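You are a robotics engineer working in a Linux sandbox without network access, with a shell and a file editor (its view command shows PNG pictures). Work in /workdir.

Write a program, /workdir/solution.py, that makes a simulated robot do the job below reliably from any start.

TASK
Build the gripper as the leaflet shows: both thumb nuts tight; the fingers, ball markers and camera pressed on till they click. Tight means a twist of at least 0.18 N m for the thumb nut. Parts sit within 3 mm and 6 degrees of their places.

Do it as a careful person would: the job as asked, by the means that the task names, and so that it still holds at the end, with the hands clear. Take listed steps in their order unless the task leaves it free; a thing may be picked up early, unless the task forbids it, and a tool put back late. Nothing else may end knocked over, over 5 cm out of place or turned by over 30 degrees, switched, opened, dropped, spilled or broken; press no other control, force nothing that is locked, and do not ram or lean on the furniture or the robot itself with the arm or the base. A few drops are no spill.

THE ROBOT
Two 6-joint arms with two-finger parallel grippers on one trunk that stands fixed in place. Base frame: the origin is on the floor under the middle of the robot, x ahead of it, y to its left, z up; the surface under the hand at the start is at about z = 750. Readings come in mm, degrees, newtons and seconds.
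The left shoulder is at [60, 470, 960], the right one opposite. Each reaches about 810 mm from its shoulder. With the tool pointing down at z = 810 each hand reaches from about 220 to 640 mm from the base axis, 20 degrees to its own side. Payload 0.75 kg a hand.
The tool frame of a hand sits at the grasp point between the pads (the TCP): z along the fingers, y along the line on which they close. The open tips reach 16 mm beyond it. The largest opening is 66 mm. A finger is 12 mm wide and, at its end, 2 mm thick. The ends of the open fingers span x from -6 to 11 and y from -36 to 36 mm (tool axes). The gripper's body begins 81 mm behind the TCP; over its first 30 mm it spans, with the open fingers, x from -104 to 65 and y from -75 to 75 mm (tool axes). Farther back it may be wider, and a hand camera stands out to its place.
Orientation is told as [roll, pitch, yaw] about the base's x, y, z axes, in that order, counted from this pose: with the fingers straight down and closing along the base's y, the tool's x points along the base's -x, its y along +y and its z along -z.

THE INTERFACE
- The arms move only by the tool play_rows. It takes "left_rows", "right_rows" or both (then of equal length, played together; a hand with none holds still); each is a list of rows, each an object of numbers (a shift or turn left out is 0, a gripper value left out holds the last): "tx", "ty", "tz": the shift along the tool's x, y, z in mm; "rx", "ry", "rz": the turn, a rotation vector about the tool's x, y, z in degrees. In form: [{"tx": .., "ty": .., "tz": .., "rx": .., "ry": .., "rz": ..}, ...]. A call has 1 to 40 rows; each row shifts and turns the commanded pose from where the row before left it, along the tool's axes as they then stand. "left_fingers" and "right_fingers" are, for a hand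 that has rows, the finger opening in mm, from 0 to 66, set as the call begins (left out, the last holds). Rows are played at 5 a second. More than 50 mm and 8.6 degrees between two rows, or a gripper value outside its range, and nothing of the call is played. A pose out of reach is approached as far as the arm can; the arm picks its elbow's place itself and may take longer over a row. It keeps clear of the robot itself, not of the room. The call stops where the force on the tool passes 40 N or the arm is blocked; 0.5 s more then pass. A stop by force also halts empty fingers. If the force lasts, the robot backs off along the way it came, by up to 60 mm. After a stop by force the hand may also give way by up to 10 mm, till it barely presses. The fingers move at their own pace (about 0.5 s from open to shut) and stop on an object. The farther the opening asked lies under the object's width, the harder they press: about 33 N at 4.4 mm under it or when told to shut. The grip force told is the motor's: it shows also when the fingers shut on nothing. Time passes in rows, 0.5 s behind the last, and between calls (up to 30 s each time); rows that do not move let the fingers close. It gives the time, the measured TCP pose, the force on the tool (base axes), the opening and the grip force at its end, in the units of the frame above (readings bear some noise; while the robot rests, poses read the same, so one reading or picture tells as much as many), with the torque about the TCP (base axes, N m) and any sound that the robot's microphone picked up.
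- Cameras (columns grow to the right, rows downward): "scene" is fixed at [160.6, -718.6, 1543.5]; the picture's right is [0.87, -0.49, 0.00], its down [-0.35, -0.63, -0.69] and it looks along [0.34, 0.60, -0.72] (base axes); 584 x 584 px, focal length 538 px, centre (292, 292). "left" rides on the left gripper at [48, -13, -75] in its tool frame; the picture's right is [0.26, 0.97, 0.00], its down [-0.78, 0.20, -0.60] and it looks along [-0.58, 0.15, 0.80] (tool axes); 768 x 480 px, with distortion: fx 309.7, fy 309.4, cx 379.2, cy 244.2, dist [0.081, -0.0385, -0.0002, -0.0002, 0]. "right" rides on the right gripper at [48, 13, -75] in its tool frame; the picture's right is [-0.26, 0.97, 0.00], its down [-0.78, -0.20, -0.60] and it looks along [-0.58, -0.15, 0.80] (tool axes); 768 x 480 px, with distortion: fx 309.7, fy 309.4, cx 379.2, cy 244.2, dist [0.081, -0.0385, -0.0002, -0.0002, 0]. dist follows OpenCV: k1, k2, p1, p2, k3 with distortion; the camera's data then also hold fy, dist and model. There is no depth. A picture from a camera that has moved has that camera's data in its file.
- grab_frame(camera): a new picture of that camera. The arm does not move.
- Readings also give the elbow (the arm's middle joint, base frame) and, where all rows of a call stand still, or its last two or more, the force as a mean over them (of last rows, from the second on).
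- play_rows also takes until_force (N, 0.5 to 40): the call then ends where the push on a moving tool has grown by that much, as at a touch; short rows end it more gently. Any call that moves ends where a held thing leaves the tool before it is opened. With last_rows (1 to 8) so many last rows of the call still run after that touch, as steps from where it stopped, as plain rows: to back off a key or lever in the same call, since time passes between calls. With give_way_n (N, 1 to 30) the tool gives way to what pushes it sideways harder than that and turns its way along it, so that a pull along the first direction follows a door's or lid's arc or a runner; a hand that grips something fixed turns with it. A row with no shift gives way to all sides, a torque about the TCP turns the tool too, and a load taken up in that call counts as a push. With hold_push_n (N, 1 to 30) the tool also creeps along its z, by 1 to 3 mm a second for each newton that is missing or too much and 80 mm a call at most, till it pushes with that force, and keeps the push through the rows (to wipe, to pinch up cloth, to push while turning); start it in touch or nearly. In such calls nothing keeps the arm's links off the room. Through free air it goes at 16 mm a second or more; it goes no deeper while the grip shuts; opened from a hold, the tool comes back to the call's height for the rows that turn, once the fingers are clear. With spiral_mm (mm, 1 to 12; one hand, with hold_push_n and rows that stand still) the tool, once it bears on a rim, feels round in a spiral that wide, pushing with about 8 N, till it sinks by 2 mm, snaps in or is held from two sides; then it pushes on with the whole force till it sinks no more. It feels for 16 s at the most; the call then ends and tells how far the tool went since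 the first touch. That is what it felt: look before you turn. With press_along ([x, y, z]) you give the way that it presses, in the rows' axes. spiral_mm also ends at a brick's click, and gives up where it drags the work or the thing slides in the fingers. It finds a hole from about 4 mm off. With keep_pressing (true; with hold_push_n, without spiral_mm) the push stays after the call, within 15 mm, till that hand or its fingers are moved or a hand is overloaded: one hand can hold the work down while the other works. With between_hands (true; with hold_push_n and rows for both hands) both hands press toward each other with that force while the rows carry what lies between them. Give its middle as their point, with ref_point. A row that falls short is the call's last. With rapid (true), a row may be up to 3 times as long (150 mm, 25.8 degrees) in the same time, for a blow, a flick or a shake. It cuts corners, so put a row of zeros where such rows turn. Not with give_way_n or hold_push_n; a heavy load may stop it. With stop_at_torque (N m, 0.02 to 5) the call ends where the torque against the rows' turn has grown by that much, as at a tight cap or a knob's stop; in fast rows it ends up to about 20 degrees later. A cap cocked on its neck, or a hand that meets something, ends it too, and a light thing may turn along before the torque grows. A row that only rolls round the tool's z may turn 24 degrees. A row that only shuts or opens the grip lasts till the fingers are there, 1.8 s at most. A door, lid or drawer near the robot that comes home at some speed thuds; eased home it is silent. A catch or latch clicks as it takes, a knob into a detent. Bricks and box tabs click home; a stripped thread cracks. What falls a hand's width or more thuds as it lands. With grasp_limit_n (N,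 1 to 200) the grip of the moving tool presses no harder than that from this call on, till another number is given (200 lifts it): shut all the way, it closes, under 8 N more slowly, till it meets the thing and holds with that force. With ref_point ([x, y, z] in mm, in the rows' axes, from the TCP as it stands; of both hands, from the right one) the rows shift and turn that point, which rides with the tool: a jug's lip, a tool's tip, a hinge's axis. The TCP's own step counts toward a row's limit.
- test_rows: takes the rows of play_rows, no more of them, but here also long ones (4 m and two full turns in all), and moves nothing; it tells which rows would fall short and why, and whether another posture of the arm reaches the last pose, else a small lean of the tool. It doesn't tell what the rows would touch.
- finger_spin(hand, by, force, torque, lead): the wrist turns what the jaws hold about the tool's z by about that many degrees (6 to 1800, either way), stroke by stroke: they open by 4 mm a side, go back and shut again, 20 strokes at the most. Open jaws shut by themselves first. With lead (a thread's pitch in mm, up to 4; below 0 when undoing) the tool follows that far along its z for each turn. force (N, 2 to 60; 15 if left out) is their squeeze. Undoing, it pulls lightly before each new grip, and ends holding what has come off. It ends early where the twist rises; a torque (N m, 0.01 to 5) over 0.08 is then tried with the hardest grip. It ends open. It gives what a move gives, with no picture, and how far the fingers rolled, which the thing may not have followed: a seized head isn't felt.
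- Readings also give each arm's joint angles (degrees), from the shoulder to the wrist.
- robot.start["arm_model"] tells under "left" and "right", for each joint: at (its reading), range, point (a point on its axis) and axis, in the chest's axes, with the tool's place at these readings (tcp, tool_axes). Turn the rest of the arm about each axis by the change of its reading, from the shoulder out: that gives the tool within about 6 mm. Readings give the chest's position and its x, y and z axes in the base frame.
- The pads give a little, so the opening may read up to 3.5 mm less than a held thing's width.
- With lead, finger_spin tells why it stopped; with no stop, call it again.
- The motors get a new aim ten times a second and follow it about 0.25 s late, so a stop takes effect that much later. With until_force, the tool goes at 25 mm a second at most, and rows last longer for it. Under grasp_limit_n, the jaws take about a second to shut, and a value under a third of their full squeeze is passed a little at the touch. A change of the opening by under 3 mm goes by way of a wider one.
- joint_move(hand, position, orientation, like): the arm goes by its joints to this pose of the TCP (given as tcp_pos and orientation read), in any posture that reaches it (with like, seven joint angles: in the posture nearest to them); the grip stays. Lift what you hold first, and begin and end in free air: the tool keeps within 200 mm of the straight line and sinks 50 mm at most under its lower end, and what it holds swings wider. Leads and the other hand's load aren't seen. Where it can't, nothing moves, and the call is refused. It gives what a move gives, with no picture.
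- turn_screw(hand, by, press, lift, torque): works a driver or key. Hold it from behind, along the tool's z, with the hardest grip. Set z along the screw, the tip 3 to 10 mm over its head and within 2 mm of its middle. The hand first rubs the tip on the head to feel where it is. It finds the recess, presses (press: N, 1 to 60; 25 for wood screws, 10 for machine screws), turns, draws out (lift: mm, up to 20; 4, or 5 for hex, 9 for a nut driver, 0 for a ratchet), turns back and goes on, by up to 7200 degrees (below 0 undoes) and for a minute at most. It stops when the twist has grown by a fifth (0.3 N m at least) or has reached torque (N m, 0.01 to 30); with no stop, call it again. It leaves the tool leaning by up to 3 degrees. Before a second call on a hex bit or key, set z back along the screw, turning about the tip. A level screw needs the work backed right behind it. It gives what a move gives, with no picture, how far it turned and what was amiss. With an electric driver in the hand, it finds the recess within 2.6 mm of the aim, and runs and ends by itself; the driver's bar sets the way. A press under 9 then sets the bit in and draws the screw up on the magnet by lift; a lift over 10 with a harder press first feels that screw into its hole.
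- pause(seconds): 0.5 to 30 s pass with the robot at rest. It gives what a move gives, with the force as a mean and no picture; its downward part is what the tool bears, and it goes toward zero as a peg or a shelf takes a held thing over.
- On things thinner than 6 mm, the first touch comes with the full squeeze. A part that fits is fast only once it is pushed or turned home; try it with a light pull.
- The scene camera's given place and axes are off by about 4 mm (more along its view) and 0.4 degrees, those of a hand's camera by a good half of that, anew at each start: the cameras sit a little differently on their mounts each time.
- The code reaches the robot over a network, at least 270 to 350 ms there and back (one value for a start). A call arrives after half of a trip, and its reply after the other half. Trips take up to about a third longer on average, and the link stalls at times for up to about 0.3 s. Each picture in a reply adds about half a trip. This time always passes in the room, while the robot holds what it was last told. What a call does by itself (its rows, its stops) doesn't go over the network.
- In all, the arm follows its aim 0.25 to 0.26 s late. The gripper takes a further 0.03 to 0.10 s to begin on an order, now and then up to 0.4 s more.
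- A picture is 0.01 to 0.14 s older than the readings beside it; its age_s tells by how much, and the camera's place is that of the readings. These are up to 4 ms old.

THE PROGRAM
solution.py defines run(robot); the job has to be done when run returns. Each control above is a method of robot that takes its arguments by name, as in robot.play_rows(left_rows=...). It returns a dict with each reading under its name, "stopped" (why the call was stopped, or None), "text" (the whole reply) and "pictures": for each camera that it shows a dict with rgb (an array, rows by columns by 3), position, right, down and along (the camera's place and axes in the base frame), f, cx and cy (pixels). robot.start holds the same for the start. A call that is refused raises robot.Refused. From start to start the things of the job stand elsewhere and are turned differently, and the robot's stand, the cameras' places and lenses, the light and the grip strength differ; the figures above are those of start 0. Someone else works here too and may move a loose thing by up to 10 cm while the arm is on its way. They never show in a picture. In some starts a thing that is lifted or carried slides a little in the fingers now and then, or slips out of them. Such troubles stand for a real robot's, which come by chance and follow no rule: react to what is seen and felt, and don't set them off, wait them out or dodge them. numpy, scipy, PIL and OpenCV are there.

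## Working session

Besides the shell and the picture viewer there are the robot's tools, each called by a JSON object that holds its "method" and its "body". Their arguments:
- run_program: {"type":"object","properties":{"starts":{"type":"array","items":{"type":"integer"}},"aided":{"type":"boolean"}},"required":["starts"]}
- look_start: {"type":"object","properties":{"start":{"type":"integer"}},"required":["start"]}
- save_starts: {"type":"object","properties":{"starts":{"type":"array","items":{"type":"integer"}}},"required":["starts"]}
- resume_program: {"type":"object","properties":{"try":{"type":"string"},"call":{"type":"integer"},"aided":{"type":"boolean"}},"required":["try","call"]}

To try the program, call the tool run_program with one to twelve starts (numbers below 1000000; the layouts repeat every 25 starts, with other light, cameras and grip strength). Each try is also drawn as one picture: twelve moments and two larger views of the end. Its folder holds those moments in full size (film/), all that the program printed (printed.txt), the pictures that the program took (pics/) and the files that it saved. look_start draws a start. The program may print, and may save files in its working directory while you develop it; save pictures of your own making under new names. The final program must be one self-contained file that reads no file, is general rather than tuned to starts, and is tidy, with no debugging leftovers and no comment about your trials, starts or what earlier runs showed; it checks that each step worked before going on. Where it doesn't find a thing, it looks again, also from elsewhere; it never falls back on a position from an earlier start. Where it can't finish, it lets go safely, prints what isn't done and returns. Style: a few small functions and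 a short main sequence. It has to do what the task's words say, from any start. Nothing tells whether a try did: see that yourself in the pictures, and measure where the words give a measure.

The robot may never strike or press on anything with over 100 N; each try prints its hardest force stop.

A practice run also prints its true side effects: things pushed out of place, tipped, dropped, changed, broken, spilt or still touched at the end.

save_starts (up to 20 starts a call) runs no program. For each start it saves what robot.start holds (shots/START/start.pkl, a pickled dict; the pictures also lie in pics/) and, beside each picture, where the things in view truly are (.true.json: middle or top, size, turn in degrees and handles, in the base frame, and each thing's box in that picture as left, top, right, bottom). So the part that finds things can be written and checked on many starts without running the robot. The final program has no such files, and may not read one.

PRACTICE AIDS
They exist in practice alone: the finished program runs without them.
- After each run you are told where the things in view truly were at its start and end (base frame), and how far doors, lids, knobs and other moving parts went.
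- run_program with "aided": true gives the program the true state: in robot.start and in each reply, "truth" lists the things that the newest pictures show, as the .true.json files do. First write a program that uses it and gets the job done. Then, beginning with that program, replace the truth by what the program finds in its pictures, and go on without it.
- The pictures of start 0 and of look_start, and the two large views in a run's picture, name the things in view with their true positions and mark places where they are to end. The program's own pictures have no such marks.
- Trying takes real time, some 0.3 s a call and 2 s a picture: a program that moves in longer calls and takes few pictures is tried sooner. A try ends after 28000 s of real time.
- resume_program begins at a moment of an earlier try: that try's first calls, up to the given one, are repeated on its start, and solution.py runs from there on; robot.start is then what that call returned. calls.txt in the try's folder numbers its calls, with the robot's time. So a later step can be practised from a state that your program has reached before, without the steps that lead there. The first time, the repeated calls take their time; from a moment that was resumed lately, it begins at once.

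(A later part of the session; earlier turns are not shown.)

View /workdir/tmp/a.png

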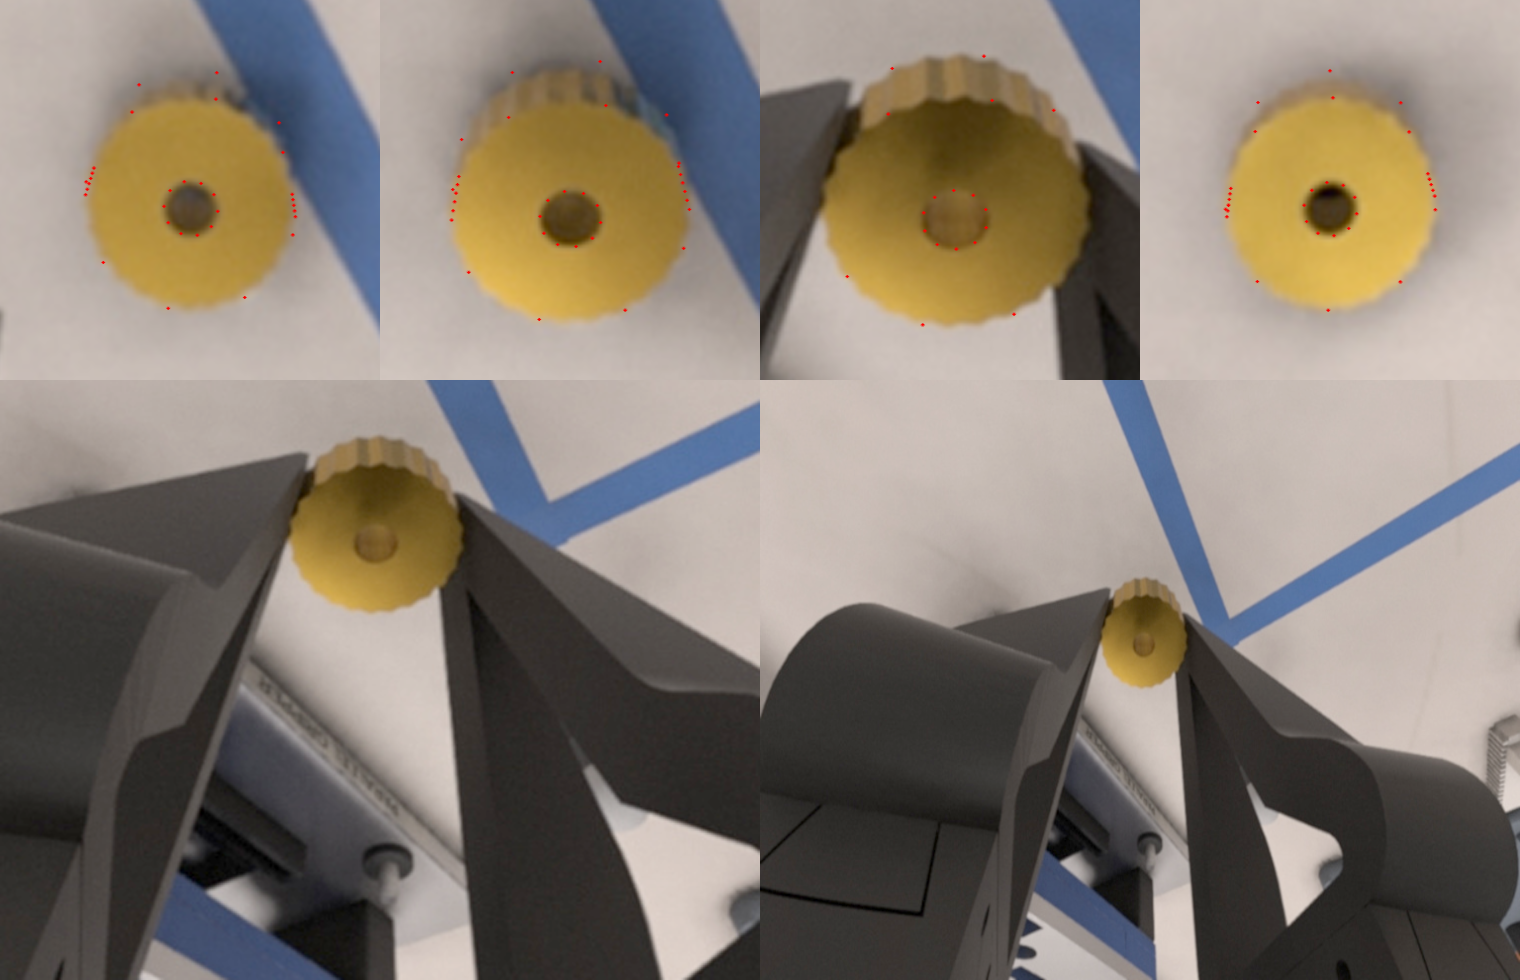

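```bash
cd /workdir; ls; wc -l src/*.py; cat src/a_geom.py src/b_shape.py
```

```text
dev
log.txt
pics
runs
shots
solution.py
src
start0
tmp
   84 src/a_geom.py
  129 src/b_shape.py
  182 src/c_parts.py
  150 src/d_see.py
  213 src/e_find.py
  161 src/f_arm.py
   90 src/g_hand.py
  195 src/h_plan.py
  207 src/i_bench.py
  227 src/j_moves.py
  155 src/k_build.py
   41 src/l_main.py
 1834 total
import functools
import itertools
import math

import cv2
import numpy as np
from scipy.spatial.transform import Rotation

# ---------------------------------------------------------------- poses (4 x 4 matrices; mm and degrees)


def shift(x=0.0, y=0.0, z=0.0):
    pose = np.eye(4)
    pose[:3, 3] = x, y, z
    return pose


def turn(x=0.0, y=0.0, z=0.0):
    pose = np.eye(4)
    pose[:3, :3] = cv2.Rodrigues(np.radians([x, y, z], dtype=float))[0]
    return pose


def inv(pose):
    out = np.eye(4)
    out[:3, :3] = pose[:3, :3].T
    out[:3, 3] = -pose[:3, :3].T @ pose[:3, 3]
    return out


def apply(pose, points):
    return np.asarray(points, float) @ pose[:3, :3].T + pose[:3, 3]


def rotvec(pose):
    return Rotation.from_matrix(pose[:3, :3]).as_rotvec(degrees=True)


def twist(pose):
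    return np.r_[pose[:3, 3], rotvec(pose)]


def untwist(six):
    return shift(*six[:3]) @ turn(*six[3:])


def norm(vector):
    return float(np.linalg.norm(vector))


def heading(vector):
    return math.degrees(math.atan2(vector[1], vector[0]))


def acos(cosine):
    return math.degrees(math.acos(min(1.0, max(-1.0, cosine))))


def wrap(angle, period=360.0):
    return (angle + period / 2) % period - period / 2


def gap_between(a, b):
    """Distance and angle between two poses."""
    step = twist(inv(a) @ b)
    return norm(step[:3]), norm(step[3:])


def blend(a, b, part):
    return a @ untwist(twist(inv(a) @ b) * part)


def distant(points, spacing):
    """Some of the points, no two of them nearer than the spacing."""
    kept = []
    for point in points:
        if all(norm(point - other) > spacing for other in kept):
            kept.append(point)
    return kept


DOWN = turn(y=180)
TABLE = 750.0

# ---------------------------------------------------------------- shapes

CORNER, ROUND, RIM = range(3)
PAINTS = ("metal", "black", "white", "brass", "orange", "red", "blue", "green")


class Shape:
    """A rigid thing: convex solids that hide what is behind them, and the edges that a camera sees."""

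    def __init__(self, pitch=2.5):
        self.pitch, self.edges, self.spots, self.solids, self.blocks = pitch, [], [], [], []

    def edge(self, point, tangent, face_a, face_b, radius, paint, weight, kind=CORNER):
        if weight:
            self.edges.append((*point, *tangent, *face_a, *face_b, radius, PAINTS.index(paint), weight, kind))

    def line(self, start, end, face_a, face_b, radius, paint, weight, kind=CORNER):
        start, end = np.array(start, float), np.array(end, float)
        count = max(1, round(norm(end - start) / self.pitch))
        for part in (np.arange(count) + 0.5) / count:
            self.edge(start + part * (end - start), (end - start) / norm(end - start),
                      face_a, face_b, radius, paint, weight, kind)

    def circle(self, x, y, z, radius, up, out, paint, weight, kind=CORNER):
        for angle in np.linspace(0, 2 * np.pi, max(10, round(2 * np.pi * radius / self.pitch)), endpoint=False):
            c, s = np.cos(angle), np.sin(angle)
            self.edge((x + radius * c, y + radius * s, z), (-s, c, 0), (0, 0, up), (out * c, out * s, 0),
                      0, paint, weight, kind)

    def solid(self, low, high, round_sides=False, radius=0.0):
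        low, high = np.array(low, float), np.array(high, float)
        middle, half = (low + high) / 2, (high - low) / 2
        ways = np.r_[np.eye(3), np.array([[1, 1, 0], [1, -1, 0]]) / np.sqrt(2)]
        reach = np.r_[half, [half[0] if round_sides else (half[0] + half[1]) / np.sqrt(2)] * 2]
        core = reach * np.where(round_sides, (0.92, 0.92, 1, 0.92, 0.92), 1) - 0.35 - 0.6 * radius
        self.solids.append(np.c_[ways, ways @ middle, reach, np.maximum(core, 0.1)])
        self.blocks.append((*middle, *half, round_sides))

    def box(self, xs, ys, zs, paint, radius=0.0, weight=1.0, foot=1.0, spots=True):
        low, high = np.array([xs, ys, zs], float).T
        self.solid(low, high, radius=radius)
        for a, b, c in ((0, 1, 2), (1, 2, 0), (2, 0, 1)):
            for side_b, side_c in itertools.product((-1, 1), repeat=2):
                face_b, face_c = side_b * np.eye(3)[b], side_c * np.eye(3)[c]
                middle = (low + high) / 2 + (face_b + face_c) * ((high - low) / 2 - radius)
                along = np.eye(3)[a] * ((high - low)[a] / 2 - radius)
                share = foot if (face_b + face_c)[2] < 0 else 1
                self.line(middle - along, middle + along, face_b, face_c, radius, paint, weight * share)
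            if spots:
                steps = [np.linspace(-1, 1, 2 * max(2, int((high - low)[k] / 12)) + 1)[1::2] for k in (b, c)]
                for side, u, v in itertools.product((-1, 1), *steps):
                    unit = side * np.eye(3)[a] + u * np.eye(3)[b] + v * np.eye(3)[c]
                    self.spot((low + high) / 2 + unit * (high - low) / 2, side * np.eye(3)[a], paint)

    def spot(self, point, face, paint):
        self.spots.append((*point, *face, PAINTS.index(paint)))

    def rod(self, x, y, zs, radius, paint, weight=1.0, top=1.0, foot=1.0):
        self.solid((x - radius, y - radius, zs[0]), (x + radius, y + radius, zs[1]), True)
        self.circle(x, y, zs[1], radius, 1, 1, paint, weight * top)
        self.circle(x, y, zs[0], radius, -1, 1, paint, weight * foot)
        for ends in (zs, zs[::-1]):
            self.line((x, y, ends[0]), (x, y, ends[1]), (0, 0, 0), (0, 0, 0), radius, paint, weight, ROUND)
        for angle in np.arange(8) * np.pi / 4:
            out = np.array([np.cos(angle), np.sin(angle), 0])
            self.spot((x, y, zs[1]) + 0.75 * radius * out, (0, 0, 1), paint)
            self.spot((x, y, zs[0]) + 0.75 * radius * out, (0, 0, -1), paint)
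            self.spot((x, y, np.mean(zs)) + radius * out, out, paint)

    def peg(self, x, y, zs, radius, tip, paint, weight=1.0):
        """A rod whose last 3 mm taper to the radius `tip`."""
        self.rod(x, y, (zs[0], zs[1] - 3), radius, paint, weight, top=0)
        self.solid((x - tip, y - tip, zs[1] - 3), (x + tip, y + tip, zs[1]), True)
        self.circle(x, y, zs[1], tip, 1, 1, paint, weight)

    def square_peg(self, x, y, zs, half, tip, paint):
        self.box((x - half, x + half), (y - half, y + half), (zs[0], zs[1] - 3), paint, 0.5)
        self.box((x - tip, x + tip), (y - tip, y + tip), (zs[1] - 0.6, zs[1]), paint, foot=0, spots=False)

    def ball(self, z, radius, paint, weight=1.0):
        self.solid(np.array([0, 0, z]) - 0.72 * radius, np.array([0, 0, z]) + 0.72 * radius, True)
        for way in ball_directions(40):
            self.edge((0, 0, z), way, (0, 0, 0), (0, 0, 0), radius, paint, 0.6 * weight, ROUND)
        for way in ball_directions(16):
            self.spot((0, 0, z) + radius * way, way, paint)

    def hole(self, x, y, z, radius, paint, weight=1.0, up=1):
        self.circle(x, y, z, radius, up, -1, paint, weight, RIM)

    def window(self, xs, ys, z, paint, weight=1.0, up=1):
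        for k, inward in ((0, 1), (1, -1)):
            self.line((xs[k], ys[0], z), (xs[k], ys[1], z), (0, 0, up), (inward, 0, 0), 0, paint, weight, RIM)
            self.line((xs[0], ys[k], z), (xs[1], ys[k], z), (0, 0, up), (0, inward, 0), 0, paint, weight, RIM)

    def finish(self):
        """Pack the lists into arrays and drop edges that lie flat against another solid."""
        self.edges, self.spots, self.solids, self.blocks = map(np.array, (self.edges, self.spots, self.solids, self.blocks))
        point, face_a, face_b, radius = self.edges[:, :3], self.edges[:, 6:9], self.edges[:, 9:12], self.edges[:, 12:13]
        corner = point + radius * (face_a + face_b)
        a, b = self.inside(corner + 0.2 * (face_a - face_b)), self.inside(corner + 0.2 * (face_b - face_a))
        both = self.inside(corner + 0.2 * (face_a + face_b))
        seam = (self.edges[:, 15] == CORNER) & (((a | b) & ~both) | (a & b))
        self.edges = self.edges[~seam]
        self.low = (self.blocks[:, :3] - self.blocks[:, 3:6]).min(0)
        self.high = (self.blocks[:, :3] + self.blocks[:, 3:6]).max(0)
        self.middle, self.size = (self.low + self.high) / 2, norm(self.high - self.low)
        return self

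    def inside(self, points):
        along = np.einsum("nk,spk->nsp", points, self.solids[..., :3]) - self.solids[..., 3]
        return (np.abs(along) < self.solids[..., 4]).all(2).any(1)

    def hides(self, points, eye):
        """Which points (own axes) lie behind a solid, as seen from `eye`."""
        ways = self.solids[..., :3].reshape(-1, 3)
        start = ways @ eye - self.solids[..., 3].ravel()
        reach = self.solids[..., 5].ravel()
        rate = 1 / ((points - eye) @ ways.T + 1e-9)
        middle, half = (-start * rate).reshape(len(points), -1, 5), np.abs(reach * rate).reshape(len(points), -1, 5)
        enter, leave = (middle - half).max(2), (middle + half).min(2)
        return ((enter < leave) & (enter < 0.997) & (leave > 0)).any(1)


def ball_directions(count):
    height = 1 - (2 * np.arange(count) + 1) / count
    angle = 2.39996 * np.arange(count)
    return np.c_[np.sqrt(1 - height ** 2) * np.cos(angle), np.sqrt(1 - height ** 2) * np.sin(angle), height]
```

```bash
cd /workdir; cat src/c_parts.py src/d_see.py
```

```text
# ---------------------------------------------------------------- the parts (z = 0 is each one's underside)


def base_shape():
    shape = Shape(4)
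    shape.box((-105, 105), (-60, 60), (0, 10), "metal", 2.3, weight=0.6, foot=0.6)
    for k in (-1, 1):
        shape.box((75 * k - 9.65, 75 * k + 9.65), (-27.7, 27.7), (10, 43.5), "black", 1)
        shape.peg(75 * k, 0, (43.5, 75), 2.85, 2, "metal")
        shape.rod(50 * k, 47, (10, 13.2), 8.95, "black")
        shape.peg(50 * k, 47, (13.2, 24.5), 3.5, 2.65, "metal")
        for y, out_x, out_y, in_x, in_y in ((0, 17.7, 17.7, 14.8, 14.8), (23.45, 28.4, 5.05, 25.5, 2.15)):
            shape.box((-out_x, out_x), sorted((y + k * in_y, y + k * out_y)), (10, 20.5), "black")
            shape.box(sorted((k * in_x, k * out_x)), (y - in_y, y + in_y), (10, 20.5), "black")
    shape.box((-9, 9), (-55, -37), (10, 27.9), "black", 1)
    shape.square_peg(0, -46, (27.9, 42), 5.15, 3.55, "metal")
    return shape.finish()


def motor_shape():
    shape = Shape(2)
    shape.box((-14.1, 14.1), (-14.1, 14.1), (0, 31.6), "metal", 1.5, spots=False)
    shape.rod(0, 0, (31.6, 32.6), 8, "metal", 0.6)
    shape.peg(0, 0, (32.6, 52.6), 4.16, 3, "metal")
    for side in (turn(z=angle) for angle in (0, 90, 180, 270)):
        for z, up in ((7.6, -1), (25, 1)):
            shape.line(*apply(side, [(14.1, -12, z), (14.1, 12, z)]), side[:3, 0], (0, 0, up), 0, "black", 1, RIM)
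        for y, z in itertools.product((-8, 0, 8), (12, 20)):
            shape.spot(apply(side, (14.1, y, z)), side[:3, 0], "black")
    return shape.finish()


def board_shape():
    shape = Shape()
    shape.box((-25, 25), (-1.5, 1.5), (0, 30), "green")
    return shape.finish()


def deck_shape():
    shape = Shape(4)
    shape.box((-85, 85), (-28, 28), (0, 6.2), "blue")
    for k in (-1, 1):
        shape.box(sorted((50.1 * k, 85 * k)), (-28, 28), (6.2, 17), "blue")
        shape.box((-50.1, 50.1), sorted((24.35 * k, 28 * k)), (6.2, 17), "blue")
        shape.box(sorted((17.3 * k, 50.1 * k)), (-9.05, 9.05), (6.2, 17), "blue")
        shape.hole(75 * k, 0, 17, 3.7, "metal")
    shape.hole(0, 0, 6.2, 5.2, "metal")
    shape.finish()
    shape.edges[(np.abs(shape.edges[:, :2]) < (60, 26)).all(1), 13] = PAINTS.index("metal")
    return shape


def pinion_shape():
    shape = Shape(1.5)
    shape.rod(0, 0, (0, 10.5), 11.9, "brass", 0.2)
    shape.rod(0, 0, (10.5, 23.8), 6.9, "brass", foot=0.3)
    shape.hole(0, 0, 23.8, 4.2, "metal")
    shape.finish()
    shape.edges[shape.edges[:, 2] > 10.6, 13] = PAINTS.index("metal")
    return shape


def rack_shape():
    shape = Shape()
    shape.box((-30, 30), (-5.5, 5.6), (0, 10), "white")
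    shape.edges = [edge for edge in shape.edges if edge[1] > -5 or abs(edge[3]) < 0.5]
    shape.box((-25.6, -14.4), (-5.6, 5.6), (10, 25.8), "white", 0.5)
    shape.square_peg(-20, 0, (25.8, 41.3), 4, 3, "white")
    for x in np.arange(-27.2, 28, 3.9):
        shape.line((x - 1, -8.1, 10), (x + 1, -8.1, 10), (0, 0, 1), (0, -1, 0), 0, "white", 0.7)
        shape.line((x + 1, -5.5, 10), (x + 2.9, -5.5, 10), (0, 0, 1), (0, -1, 0), 0, "white", 0.7, RIM)
        for k in (-1, 1):
            shape.line((x + k, -8.1, 10), (x + k, -5.5, 10), (0, 0, 1), (k, 0, 0), 0, "white", 0.7, RIM)
    return shape.finish()


def cover_shape():
    shape = Shape(4)
    shape.box((-85, 85), (-28, 28), (0, 7), "metal")
    shape.hole(0, 0, 7, 7.7, "metal")
    for k in (-1, 1):
        shape.hole(75 * k, 0, 7, 3.65, "metal")
        shape.window(sorted((9 * k, 47 * k)), sorted((-10.15 * k, -24.55 * k)), 7, "metal")
    return shape.finish()


def nut_shape():
    shape = Shape()
    shape.rod(0, 0, (0, 14), 12.8, "brass")
    shape.hole(0, 0, 14, 3.25, "metal")
    shape.hole(0, 0, 0, 3.25, "metal", up=-1)
    return shape.finish()


def finger_shape():
    shape = Shape()
    shape.box((-8, 8), (-27, 8), (0, 22), "orange", 0.5)
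    shape.box((-6, 6), (-27, -7.6), (22, 62), "orange", 1)
    shape.box((6, 8.3), (-26.3, -8.3), (37, 61.3), "black", 0.5)
    return shape.finish()


def marker_shape():
    shape = Shape()
    shape.rod(0, 0, (0, 30), 7.85, "black")
    shape.rod(0, 0, (30, 37), 2.5, "black", 0.5, top=0)
    shape.ball(43, 7.9, "white")
    return shape.finish()


def camera_shape():
    shape = Shape()
    shape.box((-16.9, 16.9), (-11.95, 11.95), (0, 29.8), "red", 1)
    shape.rod(0, 0, (29.8, 36), 7.8, "black")
    shape.hole(0, 0, 36, 5.45, "metal")
    return shape.finish()


def leaflet_shape():
    """The leaflet's sheet and the prop behind it; z is toward the reader."""
    shape = Shape(100)
    for depth, low, high in ((20, 0, 297), (80, -20, 170), (160, -60, 80)):
        shape.box((-210, 210), (max(low, 0), high), (-depth, 0), "white", spots=False)
    return shape.finish()


class Kind:
    """A sort of part.

    turns: how often it looks the same in a full turn (0: it is round). grips: (point, closing way, width).
    falls: turns that bring it to its other ways of lying. wobble: how far (mm, degrees) it may lie off the bare table.
    """

    def __init__(self, name, shape, paint, turns, grips, falls=(), wobble=(2.5, 0.7)):
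        self.name, self.shape, self.paint, self.turns = name, shape, paint, turns
        self.grips, self.falls, self.wobble = grips, falls, wobble
        self.spacing, self.detail = (45, 55) if shape.size < 100 else (80, 85)
        self.yields = ((0, -12, 12, -24, 24), (0, -8, 8)) if shape.size < 100 else ((0,), (0, -5, 5, -10, 10))


SIDEWAYS, ENDWAYS, OVER = [(90, 0, 0), (-90, 0, 0)], [(0, 90, 0), (0, -90, 0)], [(180, 0, 0)]
BASE = Kind("base", base_shape(), "black", 1, [((0, 0, 19.5), 0, 35.4), ((0, 5.4, 19.5), 90, 46.2)], wobble=(1, 0.5))
MOTOR = Kind("motor", motor_shape(), "black", 4, [((0, 0, 22), 0, 28)], SIDEWAYS[:1])
BOARD = Kind("driver board", board_shape(), "green", 2, [((0, 0, 22), 0, 50)], SIDEWAYS[:1], (4, 3))
DECK = Kind("deck", deck_shape(), "blue", 2, [((0, 0, 11), 90, 56)], SIDEWAYS[:1] + OVER, (11, 8))
PINION = Kind("pinion", pinion_shape(), "brass", 0, [((0, 0, 21.5), 0, 14)], [(90, 0, 0), (110, 0, 0)] + OVER)
RACK = Kind("rack", rack_shape(), "white", 1, [((-20, 0, 21), 90, 11.5), ((-20, 0, 21), 0, 11)], SIDEWAYS)
COVER = Kind("cover", cover_shape(), "metal", 2, [((0, 0, 9), 90, 56)], OVER, (13, 5))
NUT = Kind("thumb nut", nut_shape(), "brass", 0, [((0, 0, 11), 0, 26)], SIDEWAYS[:1])
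FINGER = Kind("finger", finger_shape(), "orange", 1,
              [((0, -1, 18), 0, 16), ((1.15, -17.3, 48), 0, 14.3), ((0, -17.3, 42), 90, 19.4)], SIDEWAYS[:1] + ENDWAYS)
MARKER = Kind("ball marker", marker_shape(), "black", 0, [((0, 0, 23), 0, 16)], SIDEWAYS[:1])
CAMERA = Kind("camera", camera_shape(), "red", 2, [((0, 0, 22), 0, 34), ((0, 0, 22), 90, 24)], SIDEWAYS[:1] + ENDWAYS[:1] + OVER)
PARTS = (MOTOR, BOARD, DECK, PINION, RACK, COVER, NUT, FINGER, MARKER, CAMERA)
LEAFLET = Kind("leaflet", leaflet_shape(), "white", 1, [])
LEAFLET_PRINT = [(-200, 73, 270, 290), (60, 182, 8, 72), (-85, 0, 18, 70), (-190, -135, 12, 60),
                 *[(u - 30, u + 30, v - 22, v + 22) for u in range(-160, 161, 80) for v in (128, 218)]]


class Step:
    """One part of the leaflet: its place on the base, how deep it slides on, and from how high it must come.

    lean: the turn that dips one corner into a pocket that has no chamfer. finish: "click" or "screw".
    """

    def __init__(self, kind, place, depth, rise=0.0, lean=None, finish=None):
        self.kind, self.place, self.depth, self.rise = kind, place, depth, max(depth, rise)
        self.lean, self.finish = lean, finish


HALVES = (turn(z=0), turn(z=180))
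STEPS = [Step(MOTOR, shift(z=10), 10.5, lean=(5.5, -5.5)),
         Step(BOARD, shift(0, 23.45, 10), 10.5, lean=(6, -3.5)),
         Step(DECK, shift(z=44), 33),
         Step(PINION, shift(z=50), 14),
         *[Step(RACK, half @ shift(-8, 17.5, 50), 11) for half in HALVES],
         Step(COVER, shift(z=61), 16, 30),
         *[Step(NUT, half @ shift(75, 0, 68), 9, finish="screw") for half in HALVES],
         *[Step(FINGER, half @ shift(-28, 17.5, 76), 15, finish="click") for half in HALVES],
         *[Step(MARKER, shift(x, 47, 13.2), 11.5, finish="click") for x in (-50, 50)],
         Step(CAMERA, shift(0, -46, 28), 14, finish="click")]
# ---------------------------------------------------------------- seeing

# For each paint: the mix of the (logarithmic) colour channels that is higher on it than around it.
PAINT_MIX = np.array([[0, 0, 0], [-0.6, -0.6, -0.6], [0, 0, 0], [0.6, 0.6, -1.2], [1.3, -0.3, -1], [1.6, -0.8, -0.8],
                      [-1.3, 0, 1.3], [-1.4, 2.4, -1]], np.float32)


class Shot:
    """A hand camera's picture without its distortion, and the camera's pose."""

    def __init__(self, picture, pose, white=None):
        self.pose, self.cues = pose, {}
        self.focal = np.array([picture["f"], picture.get("fy", picture["f"])])
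        self.centre = np.array([picture["cx"], picture["cy"]], float)
        matrix = np.array([[self.focal[0], 0, self.centre[0]], [0, self.focal[1], self.centre[1]], [0, 0, 1]])
        size = picture["rgb"].shape[1::-1]
        maps = cv2.initUndistortRectifyMap(matrix, np.array(picture.get("dist", [0] * 5), float), None, matrix, size, cv2.CV_32FC1)
        self.rgb = cv2.remap(picture["rgb"].astype(np.float32), *maps, cv2.INTER_CUBIC, borderMode=cv2.BORDER_REPLICATE).clip(0, 255)
        self.smooth = cv2.GaussianBlur(self.rgb, (0, 0), 0.6)
        self.free = (maps[0] > 3) & (maps[0] < size[0] - 4) & (maps[1] > 3) & (maps[1] < size[1] - 4)
        self.free[:3] = self.free[-3:] = self.free[:, :3] = self.free[:, -3:] = False
        grey = self.smooth.mean(2)
        self.grain = max(0.5, 1.5 * float(np.median(np.abs(np.diff(grey[::4], axis=1)))))
        self.white = np.median(self.smooth[grey >= np.percentile(grey, 65)], axis=0) if white is None else white

    def pixels(self, points):
        """Pixels of points given in the camera's axes."""
        return points[..., :2] / np.maximum(points[..., 2:], 1.0) * self.focal + self.centre

    def sees(self, pixels):
        column = pixels[..., 0].round().clip(0, self.free.shape[1] - 1).astype(int)
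        row = pixels[..., 1].round().clip(0, self.free.shape[0] - 1).astype(int)
        return self.free[row, column]

    def cover(self, points, margin):
        """Mark the outline of these points (camera's axes) as hidden."""
        mask = np.zeros(self.free.shape, np.uint8)
        hull = cv2.convexHull(self.pixels(points[points[:, 2] > 4]).round().astype(np.int32))
        cv2.fillConvexPoly(mask, hull, 1)
        cv2.polylines(mask, [hull], True, 1, 2 * margin)
        self.free &= mask == 0


def outline(shot, shape, pose, others=(), every=1, whole=False):
    """The edge points of a shape that the shot should show: points, pixels, outward normals, paints, weights."""
    local = inv(shot.pose) @ pose
    eye = inv(local)[:3, 3]
    edges = shape.edges[::every]
    point, tangent, face_a, face_b = edges[:, :3], edges[:, 3:6], edges[:, 6:9], edges[:, 9:12]
    radius, paint, weight, kind = edges[:, 12:].T
    ray = point - eye
    ray /= np.linalg.norm(ray, axis=1, keepdims=True)
    across = np.cross(tangent, ray)
    length = np.linalg.norm(across, axis=1)
    across /= length[:, None] + 1e-9
    facing_a, facing_b = -(face_a * ray).sum(1), -(face_b * ray).sum(1)
    outward = np.where((kind == RIM)[:, None], face_b, face_a + face_b)
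    across[(across * outward).sum(1) < 0] *= -1
    crease = (np.minimum(facing_a, facing_b) > 0.06) & (kind == CORNER)
    point = point + radius[:, None] * np.where(crease[:, None], outward / np.sqrt(2), across)
    shown = np.where(kind == RIM, facing_a > 0.1, (np.maximum(facing_a, facing_b) > 0) | (kind == ROUND)) & (length > 0.15)
    seen = apply(local, point)
    pixels = shot.pixels(seen)
    keep = np.flatnonzero(shown & (seen[:, 2] > 15) & (whole | shot.sees(pixels)))
    if len(keep):
        keep = keep[~shape.hides(point[keep], eye)]
    for other, other_pose in others:
        if len(keep):
            to_other = inv(other_pose) @ pose
            keep = keep[~other.hides(apply(to_other, point[keep]), apply(to_other, eye))]
    normal = (across[keep] @ local[:3, :3].T)[:, :2]
    normal /= np.linalg.norm(normal, axis=1, keepdims=True) + 1e-9
    weight = weight * length * np.where(crease, 0.35, 1.0)
    paint = np.where(crease | (kind == RIM) & (facing_b > 0), 0, paint).astype(int)
    return point[keep], pixels[keep], normal, paint[keep], weight[keep]


def edge_peaks(shot, pixels, normal, paint, span):
    """Along each normal: the offsets of the picture's edges, and how well each suits the paint (0 to 1)."""
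    steps = np.arange(-span - 3, span + 4, dtype=np.float32)
    profile = 0
    for aside in (-1.0, 0.0, 1.0):
        grid = (pixels + aside * normal[:, ::-1] * (1, -1))[:, None] + steps[:, None] * normal[:, None]
        profile = profile + cv2.remap(shot.smooth, grid.astype(np.float32), None, cv2.INTER_CUBIC, borderMode=cv2.BORDER_REPLICATE) / 3
    slope = np.sqrt(((profile[:, 2:] - profile[:, :-2]) ** 2).mean(2)) / 2
    before, here, after = slope[:, 1:-3], slope[:, 2:-2], slope[:, 3:-1]
    offset = steps[3:-3] + 0.5 * (after - before) / np.maximum(2 * here - before - after, 1e-6)
    rise = np.maximum(here - 0.8 * np.minimum(slope[:, :-4], slope[:, 4:]), 0)
    fit = ((here >= before) & (here > after)) * rise ** 2 / (rise ** 2 + (1.2 * shot.grain + 0.012 * profile[:, 3:-3].mean(2)) ** 2)
    mix = PAINT_MIX[paint]
    tone = np.einsum("nsk,nk->ns", np.log(profile.clip(0) + 12), mix)
    suits = ((tone[:, 1:-5] - tone[:, 5:-1]) / 0.3).clip(0.03, 1)
    return offset.clip(-span - 1, span + 1), fit * np.where(mix.any(1)[:, None], suits, 1) * (1 + here / 60) / 1.3


def pixel_rates(shot, pose, points, normal):
    """How far edge points move along their normals for each mm and degree that the pose moves (own axes)."""
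    local = inv(shot.pose) @ pose
    seen = apply(local, points)
    pull = normal * shot.focal / seen[:, 2:]
    pull = np.c_[pull, -(pull * seen[:, :2]).sum(1) / seen[:, 2]] @ local[:3, :3]
    return np.c_[pull, np.radians(np.cross(points, pull))]


def belief(pose, *spreads, axes=None):
    """A prior: the pose, and its stiffness from six spreads (mm, degrees) along its own or the given axes."""
    rotation = np.eye(3) if axes is None else pose[:3, :3].T @ axes[:3, :3]
    both = np.kron(np.eye(2), rotation)
    return pose, both @ np.diag(1 / np.square(spreads)) @ both.T


def refine(shot, members, pose, prior, others=(), spans=(7, 4, 2)):
    """Fit a rigid group of (shape, pose in the group) to the shot's edges. Gives pose, match (0 to 1) and stiffness."""
    match, stiffness = 0.0, prior[1]
    for span in spans:
        parts = []
        for shape, place in members:
            hiding = [(s, pose @ p) for s, p in members if p is not place] + list(others)
            points, *rest = outline(shot, shape, pose @ place, hiding)
            parts.append((apply(place, points), *rest))
        points, pixels, normal, paint, weight = map(np.concatenate, zip(*parts))
        if len(points) < 8:
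            return pose, 0.0, prior[1]
        offset, fit = edge_peaks(shot, pixels, normal, paint, span)
        rates = pixel_rates(shot, pose, points, normal)
        off_prior, step = twist(inv(prior[0]) @ pose), np.zeros(6)
        for width in np.geomspace(0.6 * span, max(0.8, 0.25 * span), 5):
            near = fit * np.exp(-0.5 * ((offset - (rates @ step)[:, None]) / width) ** 2)
            total = near.sum(1)
            trust = weight * total / (total + 0.15) / (1.5 + 0.5 * width ** 2)
            stiffness = rates.T @ (rates * trust[:, None]) + prior[1]
            step = np.linalg.solve(stiffness, rates.T @ (trust * (near * offset).sum(1) / (total + 1e-9)) - prior[1] @ off_prior)
        pose = pose @ untwist(step)
        hit = (fit * np.exp(-0.5 * (offset - (rates @ step)[:, None]) ** 2)).max(1).clip(0, 1)
        match = float(hit @ weight / (weight.sum() + 3))
    return pose, match, stiffness




def best_fit(shot, members, prior, others=(), tries=1, spans=(7, 4, 2), starts=()):
    """The best of several fits that begin at the prior's pose, at the given ones and at random ones around it."""
    steps = np.random.default_rng(0).multivariate_normal(np.zeros(6), np.linalg.inv(prior[1]), tries - 1)
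    fits = [refine(shot, members, pose, prior, others, spans) for pose in [prior[0], *starts, *(prior[0] @ untwist(step) for step in steps)]]
    return max(fits, key=lambda fit: fit[1] - 0.002 * surprise(fit[0], prior))


def surprise(pose, prior):
    off = twist(inv(prior[0]) @ pose)
    return off @ prior[1] @ off
```

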